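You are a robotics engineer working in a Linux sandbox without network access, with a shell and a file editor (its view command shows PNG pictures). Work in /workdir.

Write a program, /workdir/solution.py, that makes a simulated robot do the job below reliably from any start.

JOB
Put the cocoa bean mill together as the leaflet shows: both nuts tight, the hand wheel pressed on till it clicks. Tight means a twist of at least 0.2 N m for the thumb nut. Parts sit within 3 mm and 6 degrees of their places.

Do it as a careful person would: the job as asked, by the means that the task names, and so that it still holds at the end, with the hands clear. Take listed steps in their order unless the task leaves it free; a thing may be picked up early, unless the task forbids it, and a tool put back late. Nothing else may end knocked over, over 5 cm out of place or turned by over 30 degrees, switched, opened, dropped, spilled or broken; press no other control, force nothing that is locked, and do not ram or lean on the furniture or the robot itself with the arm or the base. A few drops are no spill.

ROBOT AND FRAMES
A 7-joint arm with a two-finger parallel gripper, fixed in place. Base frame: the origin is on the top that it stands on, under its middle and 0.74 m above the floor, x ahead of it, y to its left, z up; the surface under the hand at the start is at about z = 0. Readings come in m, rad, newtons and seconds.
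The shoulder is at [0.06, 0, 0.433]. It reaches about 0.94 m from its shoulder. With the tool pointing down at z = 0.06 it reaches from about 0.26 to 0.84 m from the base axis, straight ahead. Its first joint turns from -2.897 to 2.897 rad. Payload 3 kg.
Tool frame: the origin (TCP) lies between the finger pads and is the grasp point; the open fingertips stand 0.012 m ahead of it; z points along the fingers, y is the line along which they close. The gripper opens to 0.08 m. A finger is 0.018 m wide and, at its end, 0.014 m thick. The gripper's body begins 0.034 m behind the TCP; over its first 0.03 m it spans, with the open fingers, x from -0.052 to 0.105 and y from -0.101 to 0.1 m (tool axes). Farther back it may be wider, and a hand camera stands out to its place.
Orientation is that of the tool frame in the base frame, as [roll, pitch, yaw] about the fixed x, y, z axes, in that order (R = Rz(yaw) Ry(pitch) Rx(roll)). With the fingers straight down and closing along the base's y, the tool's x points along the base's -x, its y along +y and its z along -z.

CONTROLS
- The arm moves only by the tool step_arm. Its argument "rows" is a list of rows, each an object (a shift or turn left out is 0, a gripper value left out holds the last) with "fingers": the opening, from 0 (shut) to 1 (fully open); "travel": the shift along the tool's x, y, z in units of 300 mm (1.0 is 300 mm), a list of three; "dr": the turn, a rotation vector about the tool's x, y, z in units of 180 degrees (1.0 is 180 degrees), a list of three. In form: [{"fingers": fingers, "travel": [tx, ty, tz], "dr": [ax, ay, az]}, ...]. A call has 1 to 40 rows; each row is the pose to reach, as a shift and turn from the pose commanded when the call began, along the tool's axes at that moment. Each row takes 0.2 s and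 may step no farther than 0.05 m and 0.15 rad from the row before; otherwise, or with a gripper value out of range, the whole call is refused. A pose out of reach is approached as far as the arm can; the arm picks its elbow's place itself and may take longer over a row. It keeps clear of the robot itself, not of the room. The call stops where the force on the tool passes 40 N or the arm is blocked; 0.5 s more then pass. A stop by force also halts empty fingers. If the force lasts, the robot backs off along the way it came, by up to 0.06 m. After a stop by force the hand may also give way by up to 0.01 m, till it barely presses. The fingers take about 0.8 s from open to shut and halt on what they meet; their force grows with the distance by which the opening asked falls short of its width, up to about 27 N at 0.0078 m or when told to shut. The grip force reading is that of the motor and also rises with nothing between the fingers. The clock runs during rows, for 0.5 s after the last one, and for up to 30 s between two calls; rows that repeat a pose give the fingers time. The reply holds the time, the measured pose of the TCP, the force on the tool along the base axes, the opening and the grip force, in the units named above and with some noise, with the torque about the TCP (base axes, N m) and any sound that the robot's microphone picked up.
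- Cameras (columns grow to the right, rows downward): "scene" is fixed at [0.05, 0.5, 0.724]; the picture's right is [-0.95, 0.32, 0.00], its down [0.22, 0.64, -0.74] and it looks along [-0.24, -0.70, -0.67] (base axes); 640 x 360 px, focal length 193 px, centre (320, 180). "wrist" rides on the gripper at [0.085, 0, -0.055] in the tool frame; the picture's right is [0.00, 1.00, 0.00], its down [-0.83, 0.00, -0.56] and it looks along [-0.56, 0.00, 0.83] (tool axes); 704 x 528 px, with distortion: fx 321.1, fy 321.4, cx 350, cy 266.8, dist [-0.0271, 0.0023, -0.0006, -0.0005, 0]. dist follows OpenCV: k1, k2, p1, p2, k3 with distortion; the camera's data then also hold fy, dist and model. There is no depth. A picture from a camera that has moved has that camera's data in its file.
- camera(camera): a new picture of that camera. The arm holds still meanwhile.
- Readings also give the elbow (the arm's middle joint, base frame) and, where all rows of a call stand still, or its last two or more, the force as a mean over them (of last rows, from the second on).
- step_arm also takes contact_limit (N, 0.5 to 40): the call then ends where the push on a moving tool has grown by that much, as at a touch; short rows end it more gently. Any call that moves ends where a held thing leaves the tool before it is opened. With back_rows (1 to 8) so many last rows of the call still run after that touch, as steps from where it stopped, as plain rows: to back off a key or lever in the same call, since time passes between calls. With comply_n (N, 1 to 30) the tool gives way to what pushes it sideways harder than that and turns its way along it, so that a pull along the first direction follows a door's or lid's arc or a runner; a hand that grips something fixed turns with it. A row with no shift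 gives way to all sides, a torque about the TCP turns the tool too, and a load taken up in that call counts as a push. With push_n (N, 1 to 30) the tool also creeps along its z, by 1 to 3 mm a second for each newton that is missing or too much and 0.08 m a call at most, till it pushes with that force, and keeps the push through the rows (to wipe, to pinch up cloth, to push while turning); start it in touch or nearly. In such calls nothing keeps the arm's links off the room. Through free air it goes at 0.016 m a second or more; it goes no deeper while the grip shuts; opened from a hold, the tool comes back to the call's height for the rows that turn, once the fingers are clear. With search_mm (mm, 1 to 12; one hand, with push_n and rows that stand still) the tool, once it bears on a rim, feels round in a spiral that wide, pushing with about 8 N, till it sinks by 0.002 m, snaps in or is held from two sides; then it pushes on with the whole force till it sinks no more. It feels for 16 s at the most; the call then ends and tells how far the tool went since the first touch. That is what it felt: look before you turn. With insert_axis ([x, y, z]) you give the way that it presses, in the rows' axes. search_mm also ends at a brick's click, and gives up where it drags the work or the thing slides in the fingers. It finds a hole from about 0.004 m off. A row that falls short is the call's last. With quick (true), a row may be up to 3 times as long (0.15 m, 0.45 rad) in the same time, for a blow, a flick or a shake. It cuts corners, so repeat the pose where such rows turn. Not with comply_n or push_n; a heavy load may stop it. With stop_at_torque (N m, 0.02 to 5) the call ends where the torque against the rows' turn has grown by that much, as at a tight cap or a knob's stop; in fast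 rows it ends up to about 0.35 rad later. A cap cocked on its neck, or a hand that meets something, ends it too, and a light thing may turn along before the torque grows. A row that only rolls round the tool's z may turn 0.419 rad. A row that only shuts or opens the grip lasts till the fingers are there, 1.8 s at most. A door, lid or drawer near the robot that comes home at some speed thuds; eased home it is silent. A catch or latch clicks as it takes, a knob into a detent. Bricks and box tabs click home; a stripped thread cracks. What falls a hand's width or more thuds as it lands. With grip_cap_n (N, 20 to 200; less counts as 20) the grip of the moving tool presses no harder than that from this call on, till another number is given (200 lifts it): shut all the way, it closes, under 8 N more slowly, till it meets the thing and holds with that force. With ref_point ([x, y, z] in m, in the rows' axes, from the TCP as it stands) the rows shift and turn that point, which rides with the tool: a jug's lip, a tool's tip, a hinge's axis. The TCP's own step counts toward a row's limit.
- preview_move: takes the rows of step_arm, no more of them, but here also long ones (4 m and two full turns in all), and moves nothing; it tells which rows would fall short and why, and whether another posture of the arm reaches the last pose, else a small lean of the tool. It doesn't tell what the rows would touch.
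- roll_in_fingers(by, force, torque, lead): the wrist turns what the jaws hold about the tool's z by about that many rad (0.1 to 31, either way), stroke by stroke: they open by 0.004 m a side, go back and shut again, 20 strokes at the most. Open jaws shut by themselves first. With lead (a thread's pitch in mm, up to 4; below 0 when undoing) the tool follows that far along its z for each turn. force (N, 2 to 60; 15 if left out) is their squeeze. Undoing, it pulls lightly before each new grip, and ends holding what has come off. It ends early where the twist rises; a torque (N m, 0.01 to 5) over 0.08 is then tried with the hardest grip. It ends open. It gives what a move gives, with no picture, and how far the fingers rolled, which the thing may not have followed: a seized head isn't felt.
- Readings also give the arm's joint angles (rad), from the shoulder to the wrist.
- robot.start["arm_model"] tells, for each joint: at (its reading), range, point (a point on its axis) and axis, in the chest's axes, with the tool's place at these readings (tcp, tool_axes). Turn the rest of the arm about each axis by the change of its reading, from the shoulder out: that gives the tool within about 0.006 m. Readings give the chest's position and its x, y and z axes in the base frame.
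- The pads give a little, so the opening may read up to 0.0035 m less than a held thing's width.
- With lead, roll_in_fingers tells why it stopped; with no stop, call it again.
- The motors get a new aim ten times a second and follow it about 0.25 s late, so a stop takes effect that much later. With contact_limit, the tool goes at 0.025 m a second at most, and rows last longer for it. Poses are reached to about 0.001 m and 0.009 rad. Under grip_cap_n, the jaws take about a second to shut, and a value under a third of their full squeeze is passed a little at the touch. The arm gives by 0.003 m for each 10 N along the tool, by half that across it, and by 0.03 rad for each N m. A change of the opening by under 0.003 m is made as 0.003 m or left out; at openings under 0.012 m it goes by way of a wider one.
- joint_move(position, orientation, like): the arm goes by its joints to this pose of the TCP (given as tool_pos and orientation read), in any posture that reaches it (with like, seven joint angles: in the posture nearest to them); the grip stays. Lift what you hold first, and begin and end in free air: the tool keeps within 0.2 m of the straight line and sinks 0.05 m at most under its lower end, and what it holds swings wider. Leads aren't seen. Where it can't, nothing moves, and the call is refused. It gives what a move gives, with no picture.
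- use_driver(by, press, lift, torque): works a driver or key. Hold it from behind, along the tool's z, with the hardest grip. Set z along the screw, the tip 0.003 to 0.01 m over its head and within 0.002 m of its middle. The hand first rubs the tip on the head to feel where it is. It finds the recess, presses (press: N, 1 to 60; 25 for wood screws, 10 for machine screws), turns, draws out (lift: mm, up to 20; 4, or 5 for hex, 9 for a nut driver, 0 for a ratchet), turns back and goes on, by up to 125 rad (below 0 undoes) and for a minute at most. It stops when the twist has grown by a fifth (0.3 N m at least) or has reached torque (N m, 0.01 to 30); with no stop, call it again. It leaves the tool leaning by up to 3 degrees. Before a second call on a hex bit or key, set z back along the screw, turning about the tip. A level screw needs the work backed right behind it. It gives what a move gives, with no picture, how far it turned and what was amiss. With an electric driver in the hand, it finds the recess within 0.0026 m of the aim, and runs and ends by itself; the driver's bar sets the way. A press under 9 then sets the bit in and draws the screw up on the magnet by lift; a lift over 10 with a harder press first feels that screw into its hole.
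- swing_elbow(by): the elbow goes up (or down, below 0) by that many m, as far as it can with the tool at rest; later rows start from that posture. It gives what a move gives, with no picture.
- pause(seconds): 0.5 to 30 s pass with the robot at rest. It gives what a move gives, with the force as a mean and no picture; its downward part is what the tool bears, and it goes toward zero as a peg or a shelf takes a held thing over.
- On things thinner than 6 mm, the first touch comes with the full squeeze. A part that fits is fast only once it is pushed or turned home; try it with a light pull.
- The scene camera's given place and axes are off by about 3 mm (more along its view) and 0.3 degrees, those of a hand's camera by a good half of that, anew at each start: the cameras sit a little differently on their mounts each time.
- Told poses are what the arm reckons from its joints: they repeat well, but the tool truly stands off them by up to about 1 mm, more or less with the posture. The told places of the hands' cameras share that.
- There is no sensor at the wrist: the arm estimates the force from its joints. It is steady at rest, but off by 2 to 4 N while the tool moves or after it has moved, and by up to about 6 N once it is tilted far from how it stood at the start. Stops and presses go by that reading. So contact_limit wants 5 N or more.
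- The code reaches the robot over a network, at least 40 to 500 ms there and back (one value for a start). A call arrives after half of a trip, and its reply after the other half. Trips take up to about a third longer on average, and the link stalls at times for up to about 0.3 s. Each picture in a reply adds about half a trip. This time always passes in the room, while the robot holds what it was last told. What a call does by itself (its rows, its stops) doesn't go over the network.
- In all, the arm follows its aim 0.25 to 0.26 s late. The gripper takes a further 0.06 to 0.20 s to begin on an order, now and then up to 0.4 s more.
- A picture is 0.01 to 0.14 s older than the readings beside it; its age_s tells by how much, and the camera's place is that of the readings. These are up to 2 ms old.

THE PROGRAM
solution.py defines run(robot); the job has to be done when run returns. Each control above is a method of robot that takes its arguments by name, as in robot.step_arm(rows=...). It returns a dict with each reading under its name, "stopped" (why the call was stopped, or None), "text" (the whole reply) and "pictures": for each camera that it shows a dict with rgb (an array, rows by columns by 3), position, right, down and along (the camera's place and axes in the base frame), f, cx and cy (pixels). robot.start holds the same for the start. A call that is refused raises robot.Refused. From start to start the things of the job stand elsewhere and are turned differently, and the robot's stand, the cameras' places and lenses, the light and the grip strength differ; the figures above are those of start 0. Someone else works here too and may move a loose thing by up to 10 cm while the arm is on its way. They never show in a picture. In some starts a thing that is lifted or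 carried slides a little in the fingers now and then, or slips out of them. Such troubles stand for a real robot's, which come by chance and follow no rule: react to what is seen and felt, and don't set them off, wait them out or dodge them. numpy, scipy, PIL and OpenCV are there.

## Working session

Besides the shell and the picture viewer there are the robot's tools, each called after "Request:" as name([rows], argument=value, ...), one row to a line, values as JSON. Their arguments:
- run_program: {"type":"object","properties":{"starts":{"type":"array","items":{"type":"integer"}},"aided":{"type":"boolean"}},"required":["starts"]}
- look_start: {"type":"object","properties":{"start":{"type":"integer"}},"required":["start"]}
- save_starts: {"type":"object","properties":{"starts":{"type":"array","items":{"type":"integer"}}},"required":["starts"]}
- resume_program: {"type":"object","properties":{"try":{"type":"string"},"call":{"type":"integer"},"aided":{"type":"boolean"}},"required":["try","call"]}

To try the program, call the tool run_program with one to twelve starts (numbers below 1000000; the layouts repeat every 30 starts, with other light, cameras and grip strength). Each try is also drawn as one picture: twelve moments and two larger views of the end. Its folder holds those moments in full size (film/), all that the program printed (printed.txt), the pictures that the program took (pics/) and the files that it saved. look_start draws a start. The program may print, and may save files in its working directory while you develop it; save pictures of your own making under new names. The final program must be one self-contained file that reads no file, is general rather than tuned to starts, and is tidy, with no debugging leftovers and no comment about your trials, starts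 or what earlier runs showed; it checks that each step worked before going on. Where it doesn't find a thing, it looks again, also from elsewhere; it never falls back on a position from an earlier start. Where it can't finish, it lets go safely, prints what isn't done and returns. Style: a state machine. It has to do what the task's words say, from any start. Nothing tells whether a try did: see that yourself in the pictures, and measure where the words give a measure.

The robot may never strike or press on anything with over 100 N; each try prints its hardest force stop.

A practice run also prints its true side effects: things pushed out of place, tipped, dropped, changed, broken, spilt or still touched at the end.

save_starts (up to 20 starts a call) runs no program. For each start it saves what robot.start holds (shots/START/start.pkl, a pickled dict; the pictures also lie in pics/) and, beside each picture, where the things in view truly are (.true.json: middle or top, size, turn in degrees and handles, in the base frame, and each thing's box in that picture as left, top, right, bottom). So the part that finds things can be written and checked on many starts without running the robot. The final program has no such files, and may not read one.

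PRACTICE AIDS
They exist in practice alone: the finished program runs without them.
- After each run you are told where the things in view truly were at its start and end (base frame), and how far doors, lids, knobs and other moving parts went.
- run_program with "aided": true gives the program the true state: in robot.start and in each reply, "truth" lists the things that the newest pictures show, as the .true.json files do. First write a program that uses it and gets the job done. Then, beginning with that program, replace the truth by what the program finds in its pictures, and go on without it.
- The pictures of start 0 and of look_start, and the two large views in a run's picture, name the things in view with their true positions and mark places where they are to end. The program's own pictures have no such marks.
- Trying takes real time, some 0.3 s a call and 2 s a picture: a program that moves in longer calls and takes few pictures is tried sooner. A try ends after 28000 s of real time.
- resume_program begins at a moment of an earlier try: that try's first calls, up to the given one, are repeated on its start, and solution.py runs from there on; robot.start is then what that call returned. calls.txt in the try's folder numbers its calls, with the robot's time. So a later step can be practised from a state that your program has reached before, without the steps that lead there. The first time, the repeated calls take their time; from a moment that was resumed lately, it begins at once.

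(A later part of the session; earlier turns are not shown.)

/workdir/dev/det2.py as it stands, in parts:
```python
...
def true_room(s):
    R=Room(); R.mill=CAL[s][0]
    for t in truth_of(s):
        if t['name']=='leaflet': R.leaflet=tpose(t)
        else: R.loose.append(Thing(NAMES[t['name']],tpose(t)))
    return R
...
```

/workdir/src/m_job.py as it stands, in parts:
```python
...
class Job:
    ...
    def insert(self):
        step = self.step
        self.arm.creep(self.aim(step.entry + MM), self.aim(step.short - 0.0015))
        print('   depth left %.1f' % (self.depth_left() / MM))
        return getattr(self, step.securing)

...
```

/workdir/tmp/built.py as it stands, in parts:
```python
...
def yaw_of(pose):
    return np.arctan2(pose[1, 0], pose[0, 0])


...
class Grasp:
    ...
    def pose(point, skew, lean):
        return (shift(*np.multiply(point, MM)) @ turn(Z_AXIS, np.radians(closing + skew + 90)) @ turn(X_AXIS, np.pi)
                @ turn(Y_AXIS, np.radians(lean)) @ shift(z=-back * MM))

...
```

View /workdir/start0/pics/000_wrist.png

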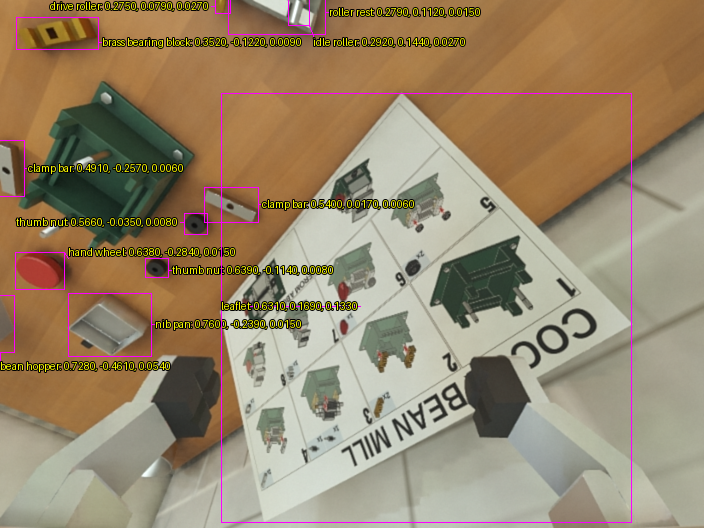

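```bash
cd /workdir && cat dev/show.py dev/snap.py dev/events.py dev/plan1.py dev/lib.py dev/x1.py; ls runs | tail -40; ls shots | head -50; du -sh runs shots; df -h /workdir | tail -1
```

```text
from lib import *
KINDS={k.name:k for k in (BLOCKS,BARS,NUTS,DRIVE,IDLE,WHEELS,HOPPERS,PANS,RESTS,MILLS)}
def rd(tag):
    if '_' in tag: return sorted(glob.glob('/workdir/runs/%s_start%s'%tuple(tag.split('_'))))[-1]+'/'
    return sorted(glob.glob('/workdir/runs/'+(tag+'*' if len(tag)==3 and tag[0]=='0' or tag[0]=='r' and 0 else tag[1:]+'_*' if tag[0]=='r' else '*_start'+tag)))[-1]+'/'
def pic(tag,n):
    D=pickle.load(open(rd(tag)+'p%03d.pkl'%n,'rb'))
    if 'jpg' in D['pic']: D['pic']['rgb']=cv2.imdecode(np.frombuffer(D['pic'].pop('jpg'),np.uint8),1)
    v=View(D['pic'],D['mount']); v.tool=v.told@inverse(D['camera'])
    v.hide([apply(v.tool,p) for p in finger_outlines(D['width'])]); v.D=D; v.name='%s p%d'%(tag,n); return v
def room_of(v):
    R=Room(); R.mill=v.D['mill']; R.leaflet=v.D['leaflet']; R.loose=[Thing(KINDS[n],p) for n,p in v.D['loose']]; R.fitted=[Thing(KINDS[n],p) for n,p in v.D['fitted']]; return R
def fits(tag):
    f=rd(tag)+'fits.pkl'; out=[]
    if os.path.exists(f):
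        with open(f,'rb') as h:
            while True:
                try: out.append(pickle.load(h))
                except EOFError: break
    return out
if __name__=='__main__':
    ims=[]; full='-f' in sys.argv; raw='-r' in sys.argv; size=400
    for a in [a for a in sys.argv[1:] if not a.startswith('-')]:
        tag,ns=a.split(':')
        for n in map(int,ns.split(',')):
            v=pic(tag,n); F=[(KINDS[k].shape,p) for i,k,p,w in fits(tag) if i==n]
            if not F and v.D['thing']:
                k=KINDS[v.D['thing'][0]]; F=[(k.shape,v.tool@v.D['held'] if v.D['held'] is not None else v.D['thing'][1])]
            if full:
                im=np.ascontiguousarray(v.rgb[...,::-1]).copy()
                for sh,T in ([] if raw else F):
                    e=Edges(sh,T,v,[o for o in F if o[0] is not sh],step=3); e.place(T)
                    for p in e.pixels: cv2.circle(im,(int(p[0]*16),int(p[1]*16)),10,(255,0,255),-1,cv2.LINE_AA,4)
                cv2.putText(im,v.name,(3,14),0,0.5,(0,255,255),1); ims.append(im)
            else: ims.append(overlay(v,F,size=size,pad=40))
    grid(ims,min(len(ims),2 if full else 4))
from show import *
_w=open('/workdir/dev/wrap.py').read()
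exec(_w[_w.index('ALL_KINDS'):_w.index('def rel')]+_w[_w.index('def unplain'):_w.index('class Spy')])
def snap(tag,call):
    f=sorted(glob.glob(rd(tag)+'s%s*.pkl'%(call if isinstance(call,str) else '%03d_'%call)),key=os.path.getmtime)[-1]
    return unplain(pickle.load(open(f,'rb'))['job'],{})
import glob,pickle,sys,numpy as np
np.set_printoptions(suppress=True,precision=0)
def events(d):
    known=[]; mill=None; out=[]
    files=sorted(glob.glob(d+'/p[0-9]*.pkl')); Ds=[pickle.load(open(f,'rb')) for f in files]
    M=[D['mill'] for D in Ds if D['mill'] is not None][-1]; Mi=np.linalg.inv(M)
    for f,D in zip(files,Ds):
        n=int(f[-7:-4]); first=D['loose']==[] and D['fitted']==[]
        for t in D['truth'] or []:
            c=np.array(t['centre']); p=(Mi[:3,:3]@c+Mi[:3,3])*1000
            if any(k[0]==t['name'] and np.linalg.norm(k[1]-c)<0.004 for k in known): continue
            if D['held'] is not None and D['thing'][0].split()[-1] in t['name']:
                if np.linalg.norm((D['pic']['position']-c))<0.19: continue
            known.append((t['name'],c))
            if not first: out.append('p%d %s %s tilt %s yaw %.0f r%.2f'%(n,t['name'],p,t['tilt'],t['yaw']-np.degrees(np.arctan2(M[1,0],M[0,0])),np.hypot(*c[:2])))
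    return out
if __name__=='__main__':
    for a in sys.argv[1:]:
        for d in sorted(glob.glob('/workdir/runs/'+a+'*')): print(d[14:]); print('  '+'\n  '.join(events(d)))
from det2 import *
class FakeArm:
    def __init__(s,start):
        s.kinematics=Kinematics(start); s.q=np.array(start['joint angles'])
ST=pickle.load(open(glob.glob('/workdir/shots/*/start.pkl')[0],'rb'))
def full_room(s):
    R=true_room(s); f='tmp/bare%d.pk'%s
    if not os.path.exists(f): pickle.dump(Finder([loadv(f,CAL[s][1]) for f in sorted(glob.glob(rundir(s)+'s?.pkl'))]).bare_table(R.mill),open(f,'wb'))
    R.bare=pickle.load(open(f,'rb')); return R
def short(n): return n.replace('bearing ','').replace('clamp ','').replace('thumb ','').replace('left ','L').replace('right ','R').replace('hand ','').replace('bean ','').replace('nib ','')
if __name__=='__main__':
  for s in map(int,sys.argv[1:]):
    R=full_room(s); arm=FakeArm(ST); C=Chooser(arm,R); out=[]; t0=time.time()
    for st in leaflet_steps():
        for tries in range(5):
            c=C.direct(st) or C.detour(st) or C.clearing(st)
            if c is None:
                th=R.of_kind(st.kind)[0]; out.append('%s:NONE(seat %d at %s r%.2f)'%(short(st.name),C.seat_is_free(st,th),np.round(apply(inverse(R.mill),th.pose[:3,3])[:2]*1000).astype(int),np.hypot(*th.pose[:2,3]))); break
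            th=c.thing
            if c.to_mill: break
            p=C.parking(th,c.grasp.held,c.grasp.width)
            out.append(('' if th.kind is st.kind else short(st.name)+'<')+short(th.kind.name)+'*%.1f'%c.reach.cost+('NOPARK' if p is None else ''))
            if p is None: break
            th.pose=p.work@c.grasp.held
        else: out.append('LOOP'); th=R.of_kind(st.kind)[0]
        R.loose.remove(th); th.pose=R.mill@st.seat; R.fitted.append(th)
    print(s,'%.0fs'%(time.time()-t0),' '.join(out),flush=True)
import glob, pickle, json, os, sys
_src=''.join(open(f).read() for f in sorted(glob.glob('/workdir/src/*.py')))
open('/workdir/tmp/built.py','w').write(_src)
exec(compile(_src,'/workdir/tmp/built.py','exec'))
np.set_printoptions(suppress=True,precision=4,linewidth=170)
def load(path,mount=None):
    v=View(pickle.load(open(path+'.pkl','rb'))['pic'],mount); v.name=path.split('/')[-1]; return v
def fingers_mask(v):
    m=np.ones((528,704),np.uint8)
    cv2.fillPoly(m,[np.array([[0,528],[0,470],[160,345],[228,345],[242,400],[220,445],[150,528]]),np.array([[704,528],[704,470],[540,345],[472,345],[458,400],[480,445],[550,528]]),np.array([[0,505],[704,505],[704,528],[0,528]])],0)
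    v.free=m>0
def overlay(v,items,size=600,pad=25,gain=0.75,center=None):
    E=[]
    for sh,T in items:
        e=Edges(sh,T,v,[o for o in items if o[0] is not sh or o[1] is not T],step=1.5); e.place(T); E.append(e.pixels)
    P=np.vstack(E)
    if len(P)==0: P=np.array([[0,0],[704,528.]])
    Q=E[0] if len(E[0]) else P
    c=(Q.min(0)+Q.max(0))/2; h=(Q.max(0)-Q.min(0)).max()/2+pad; s=size/(2*h)
    M=np.array([[s,0,size/2-s*c[0]],[0,s,size/2-s*c[1]]])
    im=cv2.warpAffine((255*(v.rgb[...,::-1]/255.)**gain).astype(np.uint8),M,(size,size),flags=cv2.INTER_CUBIC)
    for p in P@M[:,:2].T+M[:,2]: cv2.circle(im,(int(p[0]*16),int(p[1]*16)),12,(255,0,255),-1,cv2.LINE_AA,4)
    cv2.putText(im,getattr(v,'name',''),(3,14),0,0.5,(0,255,255),1)
    return im
def grid(ims,n,out='/workdir/tmp/a.png'):
    ims=list(ims)
    while len(ims)%n: ims.append(ims[0]*0)
    cv2.imwrite(out,np.vstack([np.hstack(ims[i:i+n]) for i in range(0,len(ims),n)]))
def dimfit(build,dims,free,T,views,mount=None,fitmount=False,posefree=(0,1,5),reaches=(5,4,3,2,2,1.5,1.5),others=(),verbose=True):
    """build(dims)->(solids,lines)"""
    mount=np.zeros(6) if mount is None else mount.copy(); dims=dict(dims)
    for reach in reaches:
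        for v in views: v.remount(mount)
        so,li=build(dims); sh=Shape({STEEL:so},li); E=[Edges(sh,T,v,others) for v in views]; E=[e for e in E if len(e.points)]
        for e in E: e.measure(T,reach)
        def res(x):
            d=dict(dims); 
            for k,dx in zip(free,x[12:]): d[k]+=dx*1000
            so,li=build(d); C=np.vstack(list(so)+list(li))*MM; out=[]
            for e in E:
                e.points=C[e.ends[:,0]]+e.share[:,None]*(C[e.ends[:,1]]-C[e.ends[:,0]])
                out.append(e.misses(inverse(e.view.told@twist(mount+x[6:12]))@T@twist(x[:6])))
            return np.concatenate(out)
        n=12+len(free); act=list(posefree)+(list(range(6,12)) if fitmount else [])+list(range(12,n))
        x=np.zeros(n); r0=res(x); J=np.stack([(res(np.eye(n)[i]*1e-5)-r0)/1e-5 for i in act],1)
        st=np.concatenate([e.strength for e in E]); dx=np.zeros(len(act))
        for it in range(8):
            r=r0+J@dx; w=st/(1+(r/(reach*0.25))**2)**2
            H=J.T@(J*w[:,None])+np.eye(len(act))*2e5*np.array([1 if (i<3 or 6<=i<9 or i>=12) else 0.002 for i in act])
            dx=-np.linalg.solve(H,J.T@(w*r0))
        x[act]=dx; T=T@twist(x[:6]); mount+=x[6:12]
        for k,d in zip(free,x[12:]): dims[k]+=d*1000
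    for v in views: v.remount(mount)
    if verbose: print('inl %.2f rms %.2f'%(np.mean((abs(r)<0.7)*st),np.sqrt(np.sum(w*r*r)/w.sum())),'pose',T[:3,3],np.degrees(rotvec_of(T)),'mount',mount[:3]*1000,np.degrees(mount[3:]),{k:round(float(dims[k]),2) for k in free})
    return dims,T,mount
def rundir(s): 
    return sorted(glob.glob('/workdir/runs/01[0-3]_start%d'%s))[-1]+'/'
def loadv(path,mount=None):
    D=pickle.load(open(path,'rb')); v=View(D['pic'],mount); v.name=path.split('/')[-2][4:]+' '+path.split('/')[-1][:-4]
    v.hide([apply(D['pose'],p) for p in finger_outlines(D['width'])]); v.D=D; return v
def truth_of(s):
    T={}
    lists=[pickle.load(open(f,'rb'))['truth'] for f in glob.glob(rundir(s)+'[sc]?.pkl')]+[json.load(open(f))['things'] for f in glob.glob('/workdir/shots/%d/pics/*.true.json'%s)]
    for L in lists:
        for t in L: T[(t['name'],round(t['centre'][0],2),round(t['centre'][1],2))]=t
    return list(T.values())
_steps=leaflet_steps
def leaflet_steps(): return [s for s in _steps() if s.kind is not NUTS]
def lost(self):
    arm=self.arm; name=self.thing.kind.name; at=arm.pose[:3,3].copy(); start=self.thing0
    self.held=None; arm.grip(0.06)
    arm.glide(shift(z=max(0.001,0.2-arm.pose[2,3]))@arm.pose)
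    best=None
    for d in (0.45,):
        self.look_down(at*(1,1,0),d)
        known=[t.pose[:3,3] for t in self.room.loose+self.room.fitted if t is not self.thing and t.kind is self.thing.kind]
        c=[t for t in DEV['truth'] if name in t['name'] and all(np.linalg.norm(t['centre']-k)>0.02 for k in known)]
        best=min(c,key=lambda t:np.linalg.norm(t['centre']-at),default=None)
    self.trouble='DROP %s at %s picked %s -> %s'%(name,rel(transform(at)),rel(start),best and (rel(transform(best['centre'])),best['tilt']))
    if best:
        c=np.array(best['centre']); self.look_down(c,0.25)
        for yaw in np.radians([0,120,240]):
            goals=[shift(*c)@turn(Z_AXIS,yaw+a)@shift(0.05,0,h)@turn(X_AXIS,np.pi) for a in (0,-0.4,0.4) for h in (0.13,0.18)]
            if self.planner().visit(goals,0.3*np.arange(6)) is not None: self.steady_view()
    self.room.loose.remove(self.thing); self.steps.pop(0)
    return self.choose
Job.lost=lost
_pick=Job.pick
def pick(self):
    self.thing0=self.thing.pose; return _pick(self)
Job.pick=pick
def failed(self,trouble,state):
    self.trouble=trouble; self.step.tries+=1
    if self.step.tries>1 and self.held is None: self.steps.pop(0); return self.survey if self.steps else None
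    return state
Job.failed=failed
011_start6
011_start7
011_start8
011_start9
012_start11
012_start14
012_start15
012_start16
012_start17
012_start18
012_start19
012_start20
012_start21
013_start22
013_start23
013_start24
013_start25
013_start26
013_start27
013_start28
013_start29
014_start12
015_start12
016_start12
017_start12
018_start12
019_start0
019_start12
019_start3
019_start9
020_start31
020_start33
020_start36
020_start38
020_start39
020_start44
020_start46
020_start47
020_start50
020_start51
0
1
10
11
12
13
14
15
16
17
18
19
2
20
21
22
23
24
25
26
27
28
29
3
4
5
6
7
8
9
1.9G	runs
77M	shots
/dev/vda        252G  3.3G   78G   5% /
```

```bash
cd /workdir && for d in runs/019_* runs/020_*; do echo "== $d"; if [ -f $d/log.txt ]; then f=$d/log.txt; else f=$d/printed.txt; fi; grep -n -E "left the tool|thud|DROP" $f | cut -c1-260 | head -12; done
```

```text
== runs/019_start0
210:   #161 step_arm  -> [-60.3 127.4 126.9] F[-0.2 -1.  -0.3] w0.0 stopped in row 4: the held thing left the tool; the commanded pose is now the measured one
428:   #324 step_arm {'contact_limit': 10} -> [114.3 -17.   99.3] F[-0.7 -0.2  3.5] w0.0 stopped in row 14: the held thing left the tool; the commanded pose is now the measured one
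== runs/019_start12
== runs/019_start3
== runs/019_start9
222:   #173 step_arm  -> [-133.1   56.1  120.3] F[ 2.6 -1.8 -0.1] w0.0 stopped in row 4: the held thing left the tool; the commanded pose is now the measured one
432:   #329 step_arm  -> [ -37.6 -202.1  138.7] F[-0.4  1.3 -1.2] w0.0 stopped in row 4: the held thing left the tool; the commanded pose is now the measured one
== runs/020_start31
== runs/020_start33
228:   #175 step_arm  -> [-222.8  146.9   46.1] F[ 0.9 -0.1 -0.6] w0.0 stopped in row 3: the held thing left the tool; the commanded pose is now the measured one
243:[choose] right clamp bar t=313 #193 real 336 DROP clamp bar at [-223.9  146.7  140.2] picked [-223.5  147.3    0. ] -> ('[-222.9  150.6    6. ]', 0)
452:   #345 step_arm  -> [-420.4  201.2  144.3] F[ 0.9 -1.2 -0.1] w0.0 stopped in row 4: the held thing left the tool; the commanded pose is now the measured one
464:[choose]  t=589 #360 real 610 DROP nib pan at [-420.4  201.2  144.3] picked [-420.2  139.7    0. ] -> ('[-417.9  150.6   15. ]', 0)
== runs/020_start36
182:   #138 step_arm  -> [-223.9   32.3   45.2] F[ 1.1  1.5 -0.6] w0.0 stopped in row 3: the held thing left the tool; the commanded pose is now the measured one
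195:[choose] right clamp bar t=233 #154 real 251 DROP clamp bar at [-224.7   31.7  141.2] picked [-224.    32.1    0. ] -> ('[-218.4   32.2    6. ]', 0)
== runs/020_start38
303:   #235 joint_move  -> [ 338.8 -138.9  229.4] F[-0.8 -0.6  0.2] w20.7 heard: thud | stopped: the held thing left the tool; the commanded pose is now the measured one
== runs/020_start39
425:   #320 step_arm  -> [-205.1 -316.   144.9] F[0.3 0.2 0. ] w0.0 stopped in row 4: the held thing left the tool; the commanded pose is now the measured one
437:[choose]  t=493 #335 real 535 DROP nib pan at [-205.1 -316.   144.9] picked [-143.4 -301.3    0. ] -> ('[-228.4 -296.7   15. ]', 0)
== runs/020_start44
== runs/020_start46
== runs/020_start47
74:   #61 joint_move  -> [-132.8  -57.8  150.6] F[-1.3  0.1 -0.9] w0.0 heard: thud | stopped: the held thing left the tool; the commanded pose is now the measured one
92:[choose] drive roller t=140 #82 real 140 DROP bearing block at [ 51.7   0.5 139. ] picked [-243.2  -33.4    0. ] -> ('[-123.8 -109.6    8. ]', 90)
223:   #177 joint_move  -> [ 49.9  -0.3 183.9] F[ 0.2 -0.6  0. ] w0.0 stopped: the held thing left the tool; the commanded pose is now the measured one
240:[choose] hand wheel t=301 #196 real 303 DROP clamp bar at [ 50.9  -0.9 140.2] picked [-74.5  92.9   0. ] -> ('[-108.6  201.4    8. ]', 90)
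== runs/020_start50
290:   #219 joint_move  -> [ 103.5 -116.9  194. ] F[ 2.8 -0.9  1.1] w35.5 heard: thud | stopped: the held thing left the tool; the commanded pose is now the measured one
308:[choose] bean hopper t=375 #240 real 400 DROP hand wheel at [114.8 -18.3  73.2] picked [ 110.1 -129.4    0. ] -> ('[ -90.5 -367.8   15. ]', 180)
== runs/020_start51
118:   #99 joint_move  -> [-44.7  89.1 173. ] F[-1.  -0.6 -0.3] w0.0 heard: thud | stopped: the held thing left the tool; the commanded pose is now the measured one
129:[choose] drive roller t=169 #109 real 184 DROP bearing block at [ 50.4   0.2 139.2] picked [-481.3  140.2    0. ] -> None
266:   #213 step_arm  -> [ 195.3 -230.1   53. ] F[ 0.1  0.1 -2.7] w22.0 stopped in row 4: the held thing left the tool; the commanded pose is now the measured one
272:[choose] bean hopper t=317 #218 real 334 DROP hand wheel at [ 194.6 -230.4  147.2] picked [ 195.1 -230.2    0. ] -> None
```

```bash
cd /workdir && ls runs/020_start51 | grep -v -E "^(p[0-9]|s[0-9])"; sed -n 108,135p runs/020_start51/log.txt | cut -c1-200; sed -n 255,280p runs/020_start51/log.txt | cut -c1-200; python3 dev/events.py 020_start51 020_start38
```

```text
calls.txt
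film
film.png
fits.pkl
log.txt
pics
printed.txt
solution.py
   #91 step_arm {'contact_limit': 10} -> [-481.2  140.5   48.1] F[ 0.3 -1.6  0.5] w27.9 
   #92 pause  -> [-481.2  140.4   48.3] F[ 0.3 -1.6  0.5] w27.9 
   p023 see_thing 0.71 n310 at [-481.3  140.2    0. ] moved [-0.2  0.1  0. ] rot [0. 0. 0.]
[pick] right bearing block t=151 #93 real 163 
   #94 step_arm {'contact_limit': 8} -> [-480.7  140.6   17.9] F[ 0.4 -0.7 -1.3] w27.9 
   #95 step_arm  -> [-480.6  140.5   17.9] F[ 0.3 -0.7 -1.4] w15.9 
   #96 step_arm  -> [-480.7  140.2   48.2] F[-1.5 -0.8 -2.6] w15.9 
   #97 step_arm  -> [-481.7  140.1  142.8] F[-0.8 -1.5 -2.5] w15.9 
   p024 see_held 0.74 n247 at [ 0.3 -0.4 17.5] moved [ 0.9 -0.4 -0.4] rot [-0.1  0.1 -0.2]
[carry] right bearing block t=157 #98 real 172 
   #99 joint_move  -> [-44.7  89.1 173. ] F[-1.  -0.6 -0.3] w0.0 heard: thud | stopped: the held thing left the tool; the commanded pose is now the measured one
   #100 joint_move  -> [ 50.8  -0.4 182.3] F[-0.7 -1.5 -0.8] w0.0 
   #101 joint_move  -> [ 50.8   1.  142.4] F[-0.9 -2.4 -0.8] w0.0 
   #102 step_arm {'contact_limit': 10} -> [ 50.   -0.4 139.3] F[-0.5 -1.3 -0.4] w0.0 
[line_up] right bearing block t=163 #102 real 178 
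   #103 step_arm {'contact_limit': 10} -> [ 50.6   0.4 139.4] F[-0.6 -1.7 -0.7] w0.0 
   #104 pause  -> [ 50.7   0.4 139.4] F[-0.5 -1.8 -0.7] w0.0 
[lost] right bearing block t=164 #105 real 180 
   #106 step_arm  -> [ 50.7   0.4 139.4] F[-0.5 -1.8 -0.7] w59.8 
   #107 step_arm  -> [ 50.6  -0.4 200.8] F[-1.3 -1.4 -0.4] w59.8 
   #108 joint_move  -> [ 50.5  61.9 370.6] F[-0.6 -1.6 -0.5] w59.8 
[choose] drive roller t=169 #109 real 184 DROP bearing block at [ 50.4   0.2 139.2] picked [-481.3  140.2    0. ] -> None
[approach] drive roller t=169 #109 real 185 
   #110 step_arm  -> [ 50.6  61.8 370.3] F[-0.6 -1.6 -0.4] w62.8 
   #111 joint_move  -> [-264.9   46.3  164.3] F[-1.6 -1.8 -0.4] w62.8 
   #112 pause  -> [-264.8   46.3  164.2] F[-1.7 -1.8 -0.4] w62.8 
   p027 see_thing 0.73 n264 at [-264.    48.5   27. ] moved [0.9 2.1 0. ] rot [ 0.   0.  -0.2]
   #114 step_arm {'contact_limit': 10} -> [-263.7   48.2   78.6] F[-1.1 -0.5 -0.6] w62.8 
[approach] hand wheel t=293 #203 real 316 
   #204 step_arm  -> [ 300.3 -101.5  400.2] F[-1.  -1.6 -1.3] w69.8 
   #205 joint_move  -> [ 194.4 -230.8  147.5] F[-0.8 -0.3 -2.8] w69.8 
   #206 pause  -> [ 194.7 -230.9  147.9] F[-0.7 -0.2 -2.9] w69.8 
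   p051 see_thing 0.96 n96 at [ 195.  -230.1    0. ] moved [0.1 0.8 0. ] rot [0. 0. 0.]
   #208 step_arm {'contact_limit': 10} -> [ 195.1 -229.7   52.3] F[-0.2  0.8 -3.8] w69.8 
   #209 pause  -> [ 195.1 -229.8   52.3] F[-0.1  0.8 -3.7] w69.8 
   p052 see_thing 0.83 n144 at [ 195.1 -230.2    0. ] moved [ 0.2 -0.1  0. ] rot [ 0.   0.  -0.3]
[pick] hand wheel t=306 #210 real 325 
   #211 step_arm {'contact_limit': 8} -> [ 195.1 -230.1   21.9] F[-1.5 -0.8 -2.4] w69.8 
   #212 step_arm  -> [ 195.2 -230.2   22.1] F[-1.5 -0.8 -2.4] w57.5 
   #213 step_arm  -> [ 195.3 -230.1   53. ] F[ 0.1  0.1 -2.7] w22.0 stopped in row 4: the held thing left the tool; the commanded pose is now the measured one
   #214 step_arm  -> [ 194.6 -230.4  147.2] F[ 1.  -1.1 -3.4] w0.0 
[lost] hand wheel t=313 #214 real 331 
   #215 step_arm  -> [ 194.6 -230.4  147. ] F[ 0.9 -1.1 -3.6] w59.5 
   #216 step_arm  -> [ 195.4 -230.5  199.9] F[-0.5 -0.2 -3.6] w59.5 
   #217 joint_move  -> [ 194.4 -291.9  370.4] F[-1.  -1.4 -2.1] w59.5 
[choose] bean hopper t=317 #218 real 334 DROP hand wheel at [ 194.6 -230.4  147.2] picked [ 195.1 -230.2    0. ] -> None
[approach] bean hopper t=317 #218 real 334 
   #219 step_arm  -> [ 194.2 -291.8  370.9] F[-0.7 -2.  -1.8] w23.7 
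   #220 joint_move  -> [  72.2 -179.3  230.6] F[-0.1 -1.9  0.3] w23.7 
   #221 pause  -> [  72.2 -179.4  230.4] F[ 0.2 -1.9  0.5] w23.7 
   p054 see_thing 0.69 n625 at [  72.8 -179.2    0. ] moved [0.  0.5 0. ] rot [0.  0.  0.1]
   #223 step_arm {'contact_limit': 10} -> [  73.7 -178.9  134.5] F[-0.1 -1.6 -0.2] w23.7 
   #224 pause  -> [  73.6 -178.9  134.6] F[-0.3 -1.3 -0.3] w23.7 
   p055 see_thing 0.70 n920 at [  73.1 -179.     0. ] moved [0.3 0.2 0. ] rot [0.  0.  0.1]
020_start51
  p13 brass bearing block [-481.  141.    9.] tilt 0 yaw -0 r0.41
  p18 brass bearing block [-51.   1.  71.] tilt 0 yaw -0 r0.51
020_start38
  p10 brass bearing block [-228.   84.    9.] tilt 0 yaw -75 r0.41
  p19 brass bearing block [-50.   0.  71.] tilt 0 yaw -0 r0.46
  p25 brass bearing block [51.  0. 71.] tilt 0 yaw -179 r0.55
  p31 drive roller [  9. -18.  75.] tilt 90 yaw 90 r0.51
  p43 clamp bar [-51.   0.  86.] tilt 0 yaw 180 r0.46
  p49 clamp bar [51.  0. 86.] tilt 0 yaw -0 r0.55
  p55 hand wheel [ 76. -20.  75.] tilt 90 yaw -91 r0.56
  p56 class nib bowl [570. 320.  35.] tilt 0 yaw -0 r1.16
  p59 bean hopper [ 124. -101.   54.] tilt 180 yaw 19 r0.58
  p69 nib pan [ 188. -227.   15.] tilt 0 yaw 60 r0.62
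  p74 bean hopper [125. -88.  54.] tilt 170 yaw 22 r0.58
  p74 nib pan [  1. -10.  21.] tilt 0 yaw -0 r0.50
```

```bash
cd /workdir && sed -n 100,125p runs/020_start51/calls.txt | cut -c1-200; sed -n 285,312p runs/020_start38/log.txt | cut -c1-200
```

```text
100 161.0 s joint_move
101 161.9 s joint_move
102 162.6 s step_arm
103 163.4 s step_arm
104 164.4 s pause
105 164.5 s camera
106 166.1 s step_arm
107 167.2 s step_arm
108 169.1 s joint_move
109 169.2 s camera
110 170.7 s step_arm
111 173.1 s joint_move
112 174.1 s pause
113 174.2 s camera
114 178.5 s step_arm
115 179.6 s pause
116 179.6 s camera
117 181.8 s step_arm
118 182.9 s step_arm
119 184.1 s step_arm
120 185.6 s step_arm
121 185.6 s camera
122 188.3 s joint_move
123 190.0 s joint_move
124 192.3 s step_arm
125 193.1 s step_arm
[choose] bean hopper t=373 #220 real 411 
[approach] bean hopper t=373 #220 real 412 
   #221 step_arm  -> [112.9 -17.3 162.1] F[-0.2  0.8  2.8] w79.2 
   #222 joint_move  -> [113.2 -18.1 202.6] F[-0.7  0.7  1.2] w79.2 
   #223 joint_move  -> [277.5 -36.5 150.5] F[-2.1  2.4  0.4] w79.2 
   #224 joint_move  -> [436.8 -36.3 222.7] F[-0.7  1.2  1. ] w79.2 
   #225 pause  -> [436.9 -36.5 222.8] F[-0.8  1.3  1.1] w79.2 
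   p056 see_thing 0.76 n553 at [466.8 -32.6   0. ] moved [ 0.1 -0.3  0. ] rot [0.  0.  0.1]
   #227 step_arm {'contact_limit': 10} -> [438.  -36.9 128.7] F[0.4 2.4 0.5] w79.2 
   #228 pause  -> [437.8 -36.9 128.2] F[0.3 2.5 0.4] w79.2 
   p057 see_thing 0.43 n890 at [466.1 -32.6   0. ] moved [-0.8 -0.   0. ] rot [ 0.   0.  -0.4]
[pick] bean hopper t=388 #229 real 424 
   #230 step_arm {'contact_limit': 8} -> [436.  -36.6  97.4] F[0.2 1.  0.8] w79.2 
   #231 step_arm  -> [436.  -36.5  97.6] F[-0.3  1.1  0.8] w67.3 
   #232 step_arm  -> [435.6 -37.  128.1] F[ 0.6  1.8 -1.6] w67.3 
   #233 step_arm  -> [436.6 -35.7 223.2] F[-0.2  0.6 -2.8] w67.3 
   p058 see_held 0.52 n682 at [  4.2  -0.7 102.6] moved [-0.7 -0.7  0.5] rot [ 0.2 -0.3  0.1]
[set_down] bean hopper t=396 #234 real 432 
   #235 joint_move  -> [ 338.8 -138.9  229.4] F[-0.8 -0.6  0.2] w20.7 heard: thud | stopped: the held thing left the tool; the commanded pose is now the measured one
   #236 joint_move  -> [ 149.7 -220.1  263.1] F[-0.4 -0.3 -0.1] w0.0 
   #237 joint_move  -> [ 149.7 -219.7  222.5] F[-1.6 -0.2  1.2] w0.0 
   #238 step_arm {'contact_limit': 6} -> [ 149.5 -220.4   95.6] F[-0.7  0.3 -0.1] w0.0 
   #239 step_arm  -> [ 149.4 -220.3   95.4] F[-0.9  0.3  0. ] w74.8 
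   #240 step_arm  -> [ 149.5 -220.5  128.3] F[0.  1.7 0.5] w74.8 
   #241 step_arm  -> [ 148.7 -220.3  222.4] F[-0.7  0.8 -0.6] w74.8 
[choose] bean hopper t=413 #241 real 445 
[approach] bean hopper t=413 #241 real 445 
   #242 step_arm  -> [ 149.  -220.3  222.3] F[-0.6  1.  -0.5] w23.3 
```

```bash
cd /workdir && cat dev/det2.py dev/plot.py dev/plan3.py | head -120; ls tmp | head -80
```

```text
from lib import *
import time
NAMES={'roller rest':RESTS,'bean hopper':HOPPERS,'nib pan':PANS,'hand wheel':WHEELS,'brass bearing block':BLOCKS,'clamp bar':BARS,'thumb nut':NUTS,'drive roller':DRIVE,'idle roller':IDLE}
def tpose(t):
    y=np.radians(t['yaw']); n=t['name']
    if 'roller' in n and n!='roller rest': return flat_pose(*t['centre'][:2],y+np.pi/2,0.027)@shift(x=-0.009*(n=='drive roller'))
    return flat_pose(*t['centre'][:2],y)@shift(y=0.011 if n=='nib pan' else 0)
CAL=pickle.load(open('tmp/cal.pk','rb'))
def true_room(s):
    R=Room(); R.mill=CAL[s][0]
    for t in truth_of(s):
        if t['name']=='leaflet': R.leaflet=tpose(t)
        else: R.loose.append(Thing(NAMES[t['name']],tpose(t)))
    return R
if __name__=='__main__':
  for s in map(int,sys.argv[1:]):
    R=true_room(s); t0=time.time(); V=[loadv(f,CAL[s][1]) for f in sorted(glob.glob(rundir(s)+'s?.pkl'))]
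    C=[loadv(f,CAL[s][1]) for f in sorted(glob.glob(rundir(s)+'c?.pkl'))]
    L=Finder(V[:1]).leaflet(R.mill); out=['L none' if L is None else 'L %d/%d'%(gap(L,R.leaflet)[0]*1000,np.degrees(gap(L,R.leaflet)[1])),'front %d%d'%(opens_to_front(R.mill,C),opens_to_front(R.mill@turn(Z_AXIS,np.pi),C))]
    F=Finder(V); known=[(FRAME,R.mill),(STAND,np.eye(4)),(LEAFLET,R.leaflet)]
    def rep(kind,P):
        tp=[t.pose for t in R.loose if t.kind is kind]
        e=[min([(gap(kind.nearest_twin(t,p),p)) for p in P]+[(9,9)]) for t in tp]
        out.append(kind.name.split()[-1][:4]+' '+','.join('%.0f/%.0f'%(a*1000,np.degrees(b)) if a<9 else 'MISS' for a,b in e))
    for kind,n in ((RESTS,1),(HOPPERS,1),(PANS,1),(WHEELS,1),(BLOCKS,2),(BARS,2),(NUTS,2)):
        P=F.find(kind,known,n); rep(kind,P); known+=[(kind.shape,p) for p in P]
        if kind is RESTS and P:
            kn=[]
            for k in (DRIVE,IDLE):
                p=F.roller_on_rest(k,P[0],kn); rep(k,[] if p is None else [p])
                if p is not None: kn.append((k.shape,p))
            known+=kn
    print(s,'%.0fs'%(time.time()-t0),' '.join(out),flush=True)
from plan1 import *
def plot(R,title='',extra=(),sc=0.42,W=520,H=340):
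    im=np.full((H,W,3),255,np.uint8); back=inverse(R.mill)
    def px(P): P=apply(back,P); return np.round(np.c_[W/2+P[:,0]*1000*sc,H/2-10-P[:,1]*1000*sc]).astype(np.int32)
    def boxes(B,col,fill=True):
        for T,h in zip(B.poses,B.halves):
            c=cv2.convexHull(px(apply(T,box(-h[0],h[0],-h[1],h[1],-h[2],h[2]))))
            cv2.fillConvexPoly(im,c,col) if fill else cv2.polylines(im,[c],True,col,1)
    boxes(OUT_OF_BOUNDS.moved(R.mill),(200,200,255),False); boxes(LEAFLET_BOXES.moved(R.leaflet),(0,160,255),False); boxes(STAND.boxes,(90,90,90),False)
    boxes(FRAME.boxes.moved(R.mill),(0,120,0))
    COL={BLOCKS:(0,190,220),BARS:(160,100,100),NUTS:(0,0,0),WHEELS:(0,0,255),HOPPERS:(255,0,200),PANS:(255,150,0),RESTS:(200,200,200),DRIVE:(90,90,90),IDLE:(130,130,130)}
    for t in sorted(R.loose+R.fitted,key=lambda t:t.kind is not RESTS): boxes(t.kind.shape.boxes.moved(t.pose),COL[t.kind])
    for r in (0.3,0.84): cv2.polylines(im,[px(ring(r,0,0.06,0,64))],True,(180,220,180),1)
    for B in extra: boxes(B,(255,0,0),False)
    cv2.putText(im,title,(3,14),0,0.5,(0,0,0),1); im[-1]=0; im[:,-1]=0
    return im
if __name__=='__main__':
    grid([plot(true_room(int(s)),s) for s in sys.argv[1:]],3)
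from plan1 import *
LE=list(range(-25,50,5))
def fam(kind):
    G=[]
    def add(tag,point,closing,width,leans,slack=4,back=0):
        for g in pinches(point,closing,width,leans,back=back)[::2]:
            g.opening=(width+2*slack)*MM; g.tag=tag; G.append(g)
    if kind in (BLOCKS,BARS):
        add('across',(0,0,17.5),0,16,LE); add('along',(0,0,17.5),90,66,LE)
        for y in (-26,26): add('end',(0,y,17.5),0,16,LE)
        for d in (-15,15,-30,30):
            add('skew%d'%abs(d),(0,0,17.5),d,16/np.cos(np.radians(d))+18*abs(np.tan(np.radians(d))),LE)
            for y in (-24,24): add('endskew',(0,y,17.5),d,16/np.cos(np.radians(d))+18*abs(np.tan(np.radians(d))),LE)
    if kind is NUTS: add('n',(0,0,17),0,26.6,LE)
    if kind is WHEELS: add('w',(0,0,22.5),0,57.4,LE+[50,55])
    if kind in (DRIVE,IDLE):
        add('r',(0,0,0),0,49.6,(0,),back=21); add('r',(0,0,0),180,49.6,(0,),back=21); 
        for c in (90,270): add('dia',(0,0,3),c,36,LE,slack=3)
    if kind is HOPPERS:
        L=list(range(-60,80,10)); add('handle',(0,0,105),90,11.6,L); add('body',(0,0,100),0,67,L)
        for x in (-22,22): add('hend',(x,0,105),90,11.6,L)
        for y in (-35,35): add('bend',(0,y,98),0,67,L)
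        for y in (-28,28):
            for x in (-32,32): add('wall',(x,y,100),0,4,L)
    if kind is PANS:
        for c in (0,180):
            add('handle',(0,-60,19.5),c,17.2,LE)
            for y in (-30,0,30):
                for x in (-40,40): add('side',(x,y,28),c,2.4,LE+[50,55])
            for x,y in ((-25,-46.6),(25,-46.6),(0,46.6),(-25,46.6),(25,46.6)): add('end',(x,y,28),c+90,2.4,LE+[50,55])
    return G
def sweep(R,arm,th):
    G=fam(th.kind); res={}
    for tag in dict.fromkeys(g.tag for g in G):
        gs=[g for g in G if g.tag==tag]; W=np.array([th.pose@t@g.pose for g in gs for t in th.kind.twins]); W=W[leaning(W)<1.35]
        P=Planner(arm,gripper(max(g.opening for g in gs)),R.obstacles(without=th))
        c=P.hand_clearance(W); ok=c>0.002
        W2=W[ok]; n_ik=n_arm=n_up=0
        if len(W2):
            W2=W2[np.random.default_rng(0).permutation(len(W2))[:150]]
            q,r=arm.kinematics.postures(W2); n_ik=r.any(1).sum()
            q,cost=P.postures(W2,arm.q); good=np.isfinite(cost); n_arm=good.sum()
            if n_arm:
                _,g2=P.follow(q[good],shift(z=0.03)@W2[good]); n_up=(g2&(P.hand_clearance(shift(z=0.03)@W2[good])>0.002)).sum()
        res[tag]='%d/%d/%d/%d'%(ok.sum(),n_ik,n_arm,n_up) if ok.any() else 'c%.0f'%(c.max()*1000)
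    return res
if __name__=='__main__':
  for s in map(int,sys.argv[1:]):
    R=full_room(s); arm=FakeArm(ST); C=Chooser(arm,R)
    for st in leaflet_steps():
        b=C.grasp(st) or C.detour(st)
        if b is None:
            th=R.of_kind(st.kind)[0]
            if not any(C.on_table(th,g) is not None for g in st.kind.grasps):
                print(s,short(st.name),np.round(apply(inverse(R.mill),th.pose[:3,3])[:2]*1000).astype(int),'r%.2f'%np.hypot(*th.pose[:2,3]),' '.join('%s:%s'%kv for kv in sweep(R,arm,th).items()),flush=True)
        else: th=b[0]
        R.loose.remove(th); th.pose=R.mill@st.seat; R.fitted.append(th)
a.png
b.png
bare0.pk
bare1.pk
bare10.pk
bare11.pk
bare12.pk
bare13.pk
bare14.pk
bare15.pk
bare16.pk
bare17.pk
bare18.pk
bare19.pk
bare2.pk
bare20.pk
bare21.pk
bare22.pk
bare23.pk
bare24.pk
bare25.pk
bare26.pk
bare27.pk
bare28.pk
bare29.pk
bare3.pk
bare4.pk
bare5.pk
bare6.pk
bare7.pk
bare8.pk
bare9.pk
built.py
cal.pk
d1.txt
d2.txt
frame0.pk
frames.pk
l0.png
l1.png
l2.png
l3.png
l4.png
l5.png
l6.png
l7.png
l8.png
l9.png
o1
o2
s.png
t.py
w.png
```

```bash
cd /workdir && export OMP_NUM_THREADS=1 OPENBLAS_NUM_THREADS=1 && python3 dev/plot.py 2 11 4 5 10 13 23 12 21 && for s in 2 11 4 5 10 13 23; do python3 - <<EOF
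import sys; sys.path.insert(0,'dev')
from plan1 import *
R=true_room($s)
print($s,[(t.kind.name[-5:],np.round(t.pose[:2,3]*1000).astype(int).tolist(),int(np.degrees(yaw_of(t.pose)))) for t in R.loose if np.hypot(*t.pose[:2,3])<0.33 or np.hypot(*t.pose[:2,3])>0.85], 'mill',np.round(R.mill[:2,3]*1000),int(np.degrees(yaw_of(R.mill))))
EOF
done
```

```text
2 [('block', [292, -106], 93), ('p bar', [187, 172], -12), ('oller', [255, 50], 36), ('oller', [216, 103], 36), ('opper', [715, 477], 74), (' rest', [236, 75], 36)] mill [397. 211.] 45
11 [('p bar', [152, 228], -5), ('oller', [274, -6], 18), ('oller', [254, 58], 18), ('opper', [823, 423], -108), (' rest', [265, 25], 18)] mill [468. 282.] 45
4 [('opper', [313, -52], 65), ('b nut', [161, 214], -29)] mill [268. 370.] -90
5 [('b nut', [190, 224], 156), ('b nut', [175, 91], -113)] mill [267. 470.] -90
10 [('b nut', [42, -246], 73), ('b nut', [195, -28], -47), ('wheel', [286, 115], 127)] mill [380.   2.] -134
13 [('b pan', [210, 50], 52), ('b nut', [154, 231], -50)] mill [268. 370.] -89
23 [('block', [756, -470], -85), ('opper', [232, -76], -97), ('wheel', [26, -307], 42)] mill [ 470. -267.] -179
```

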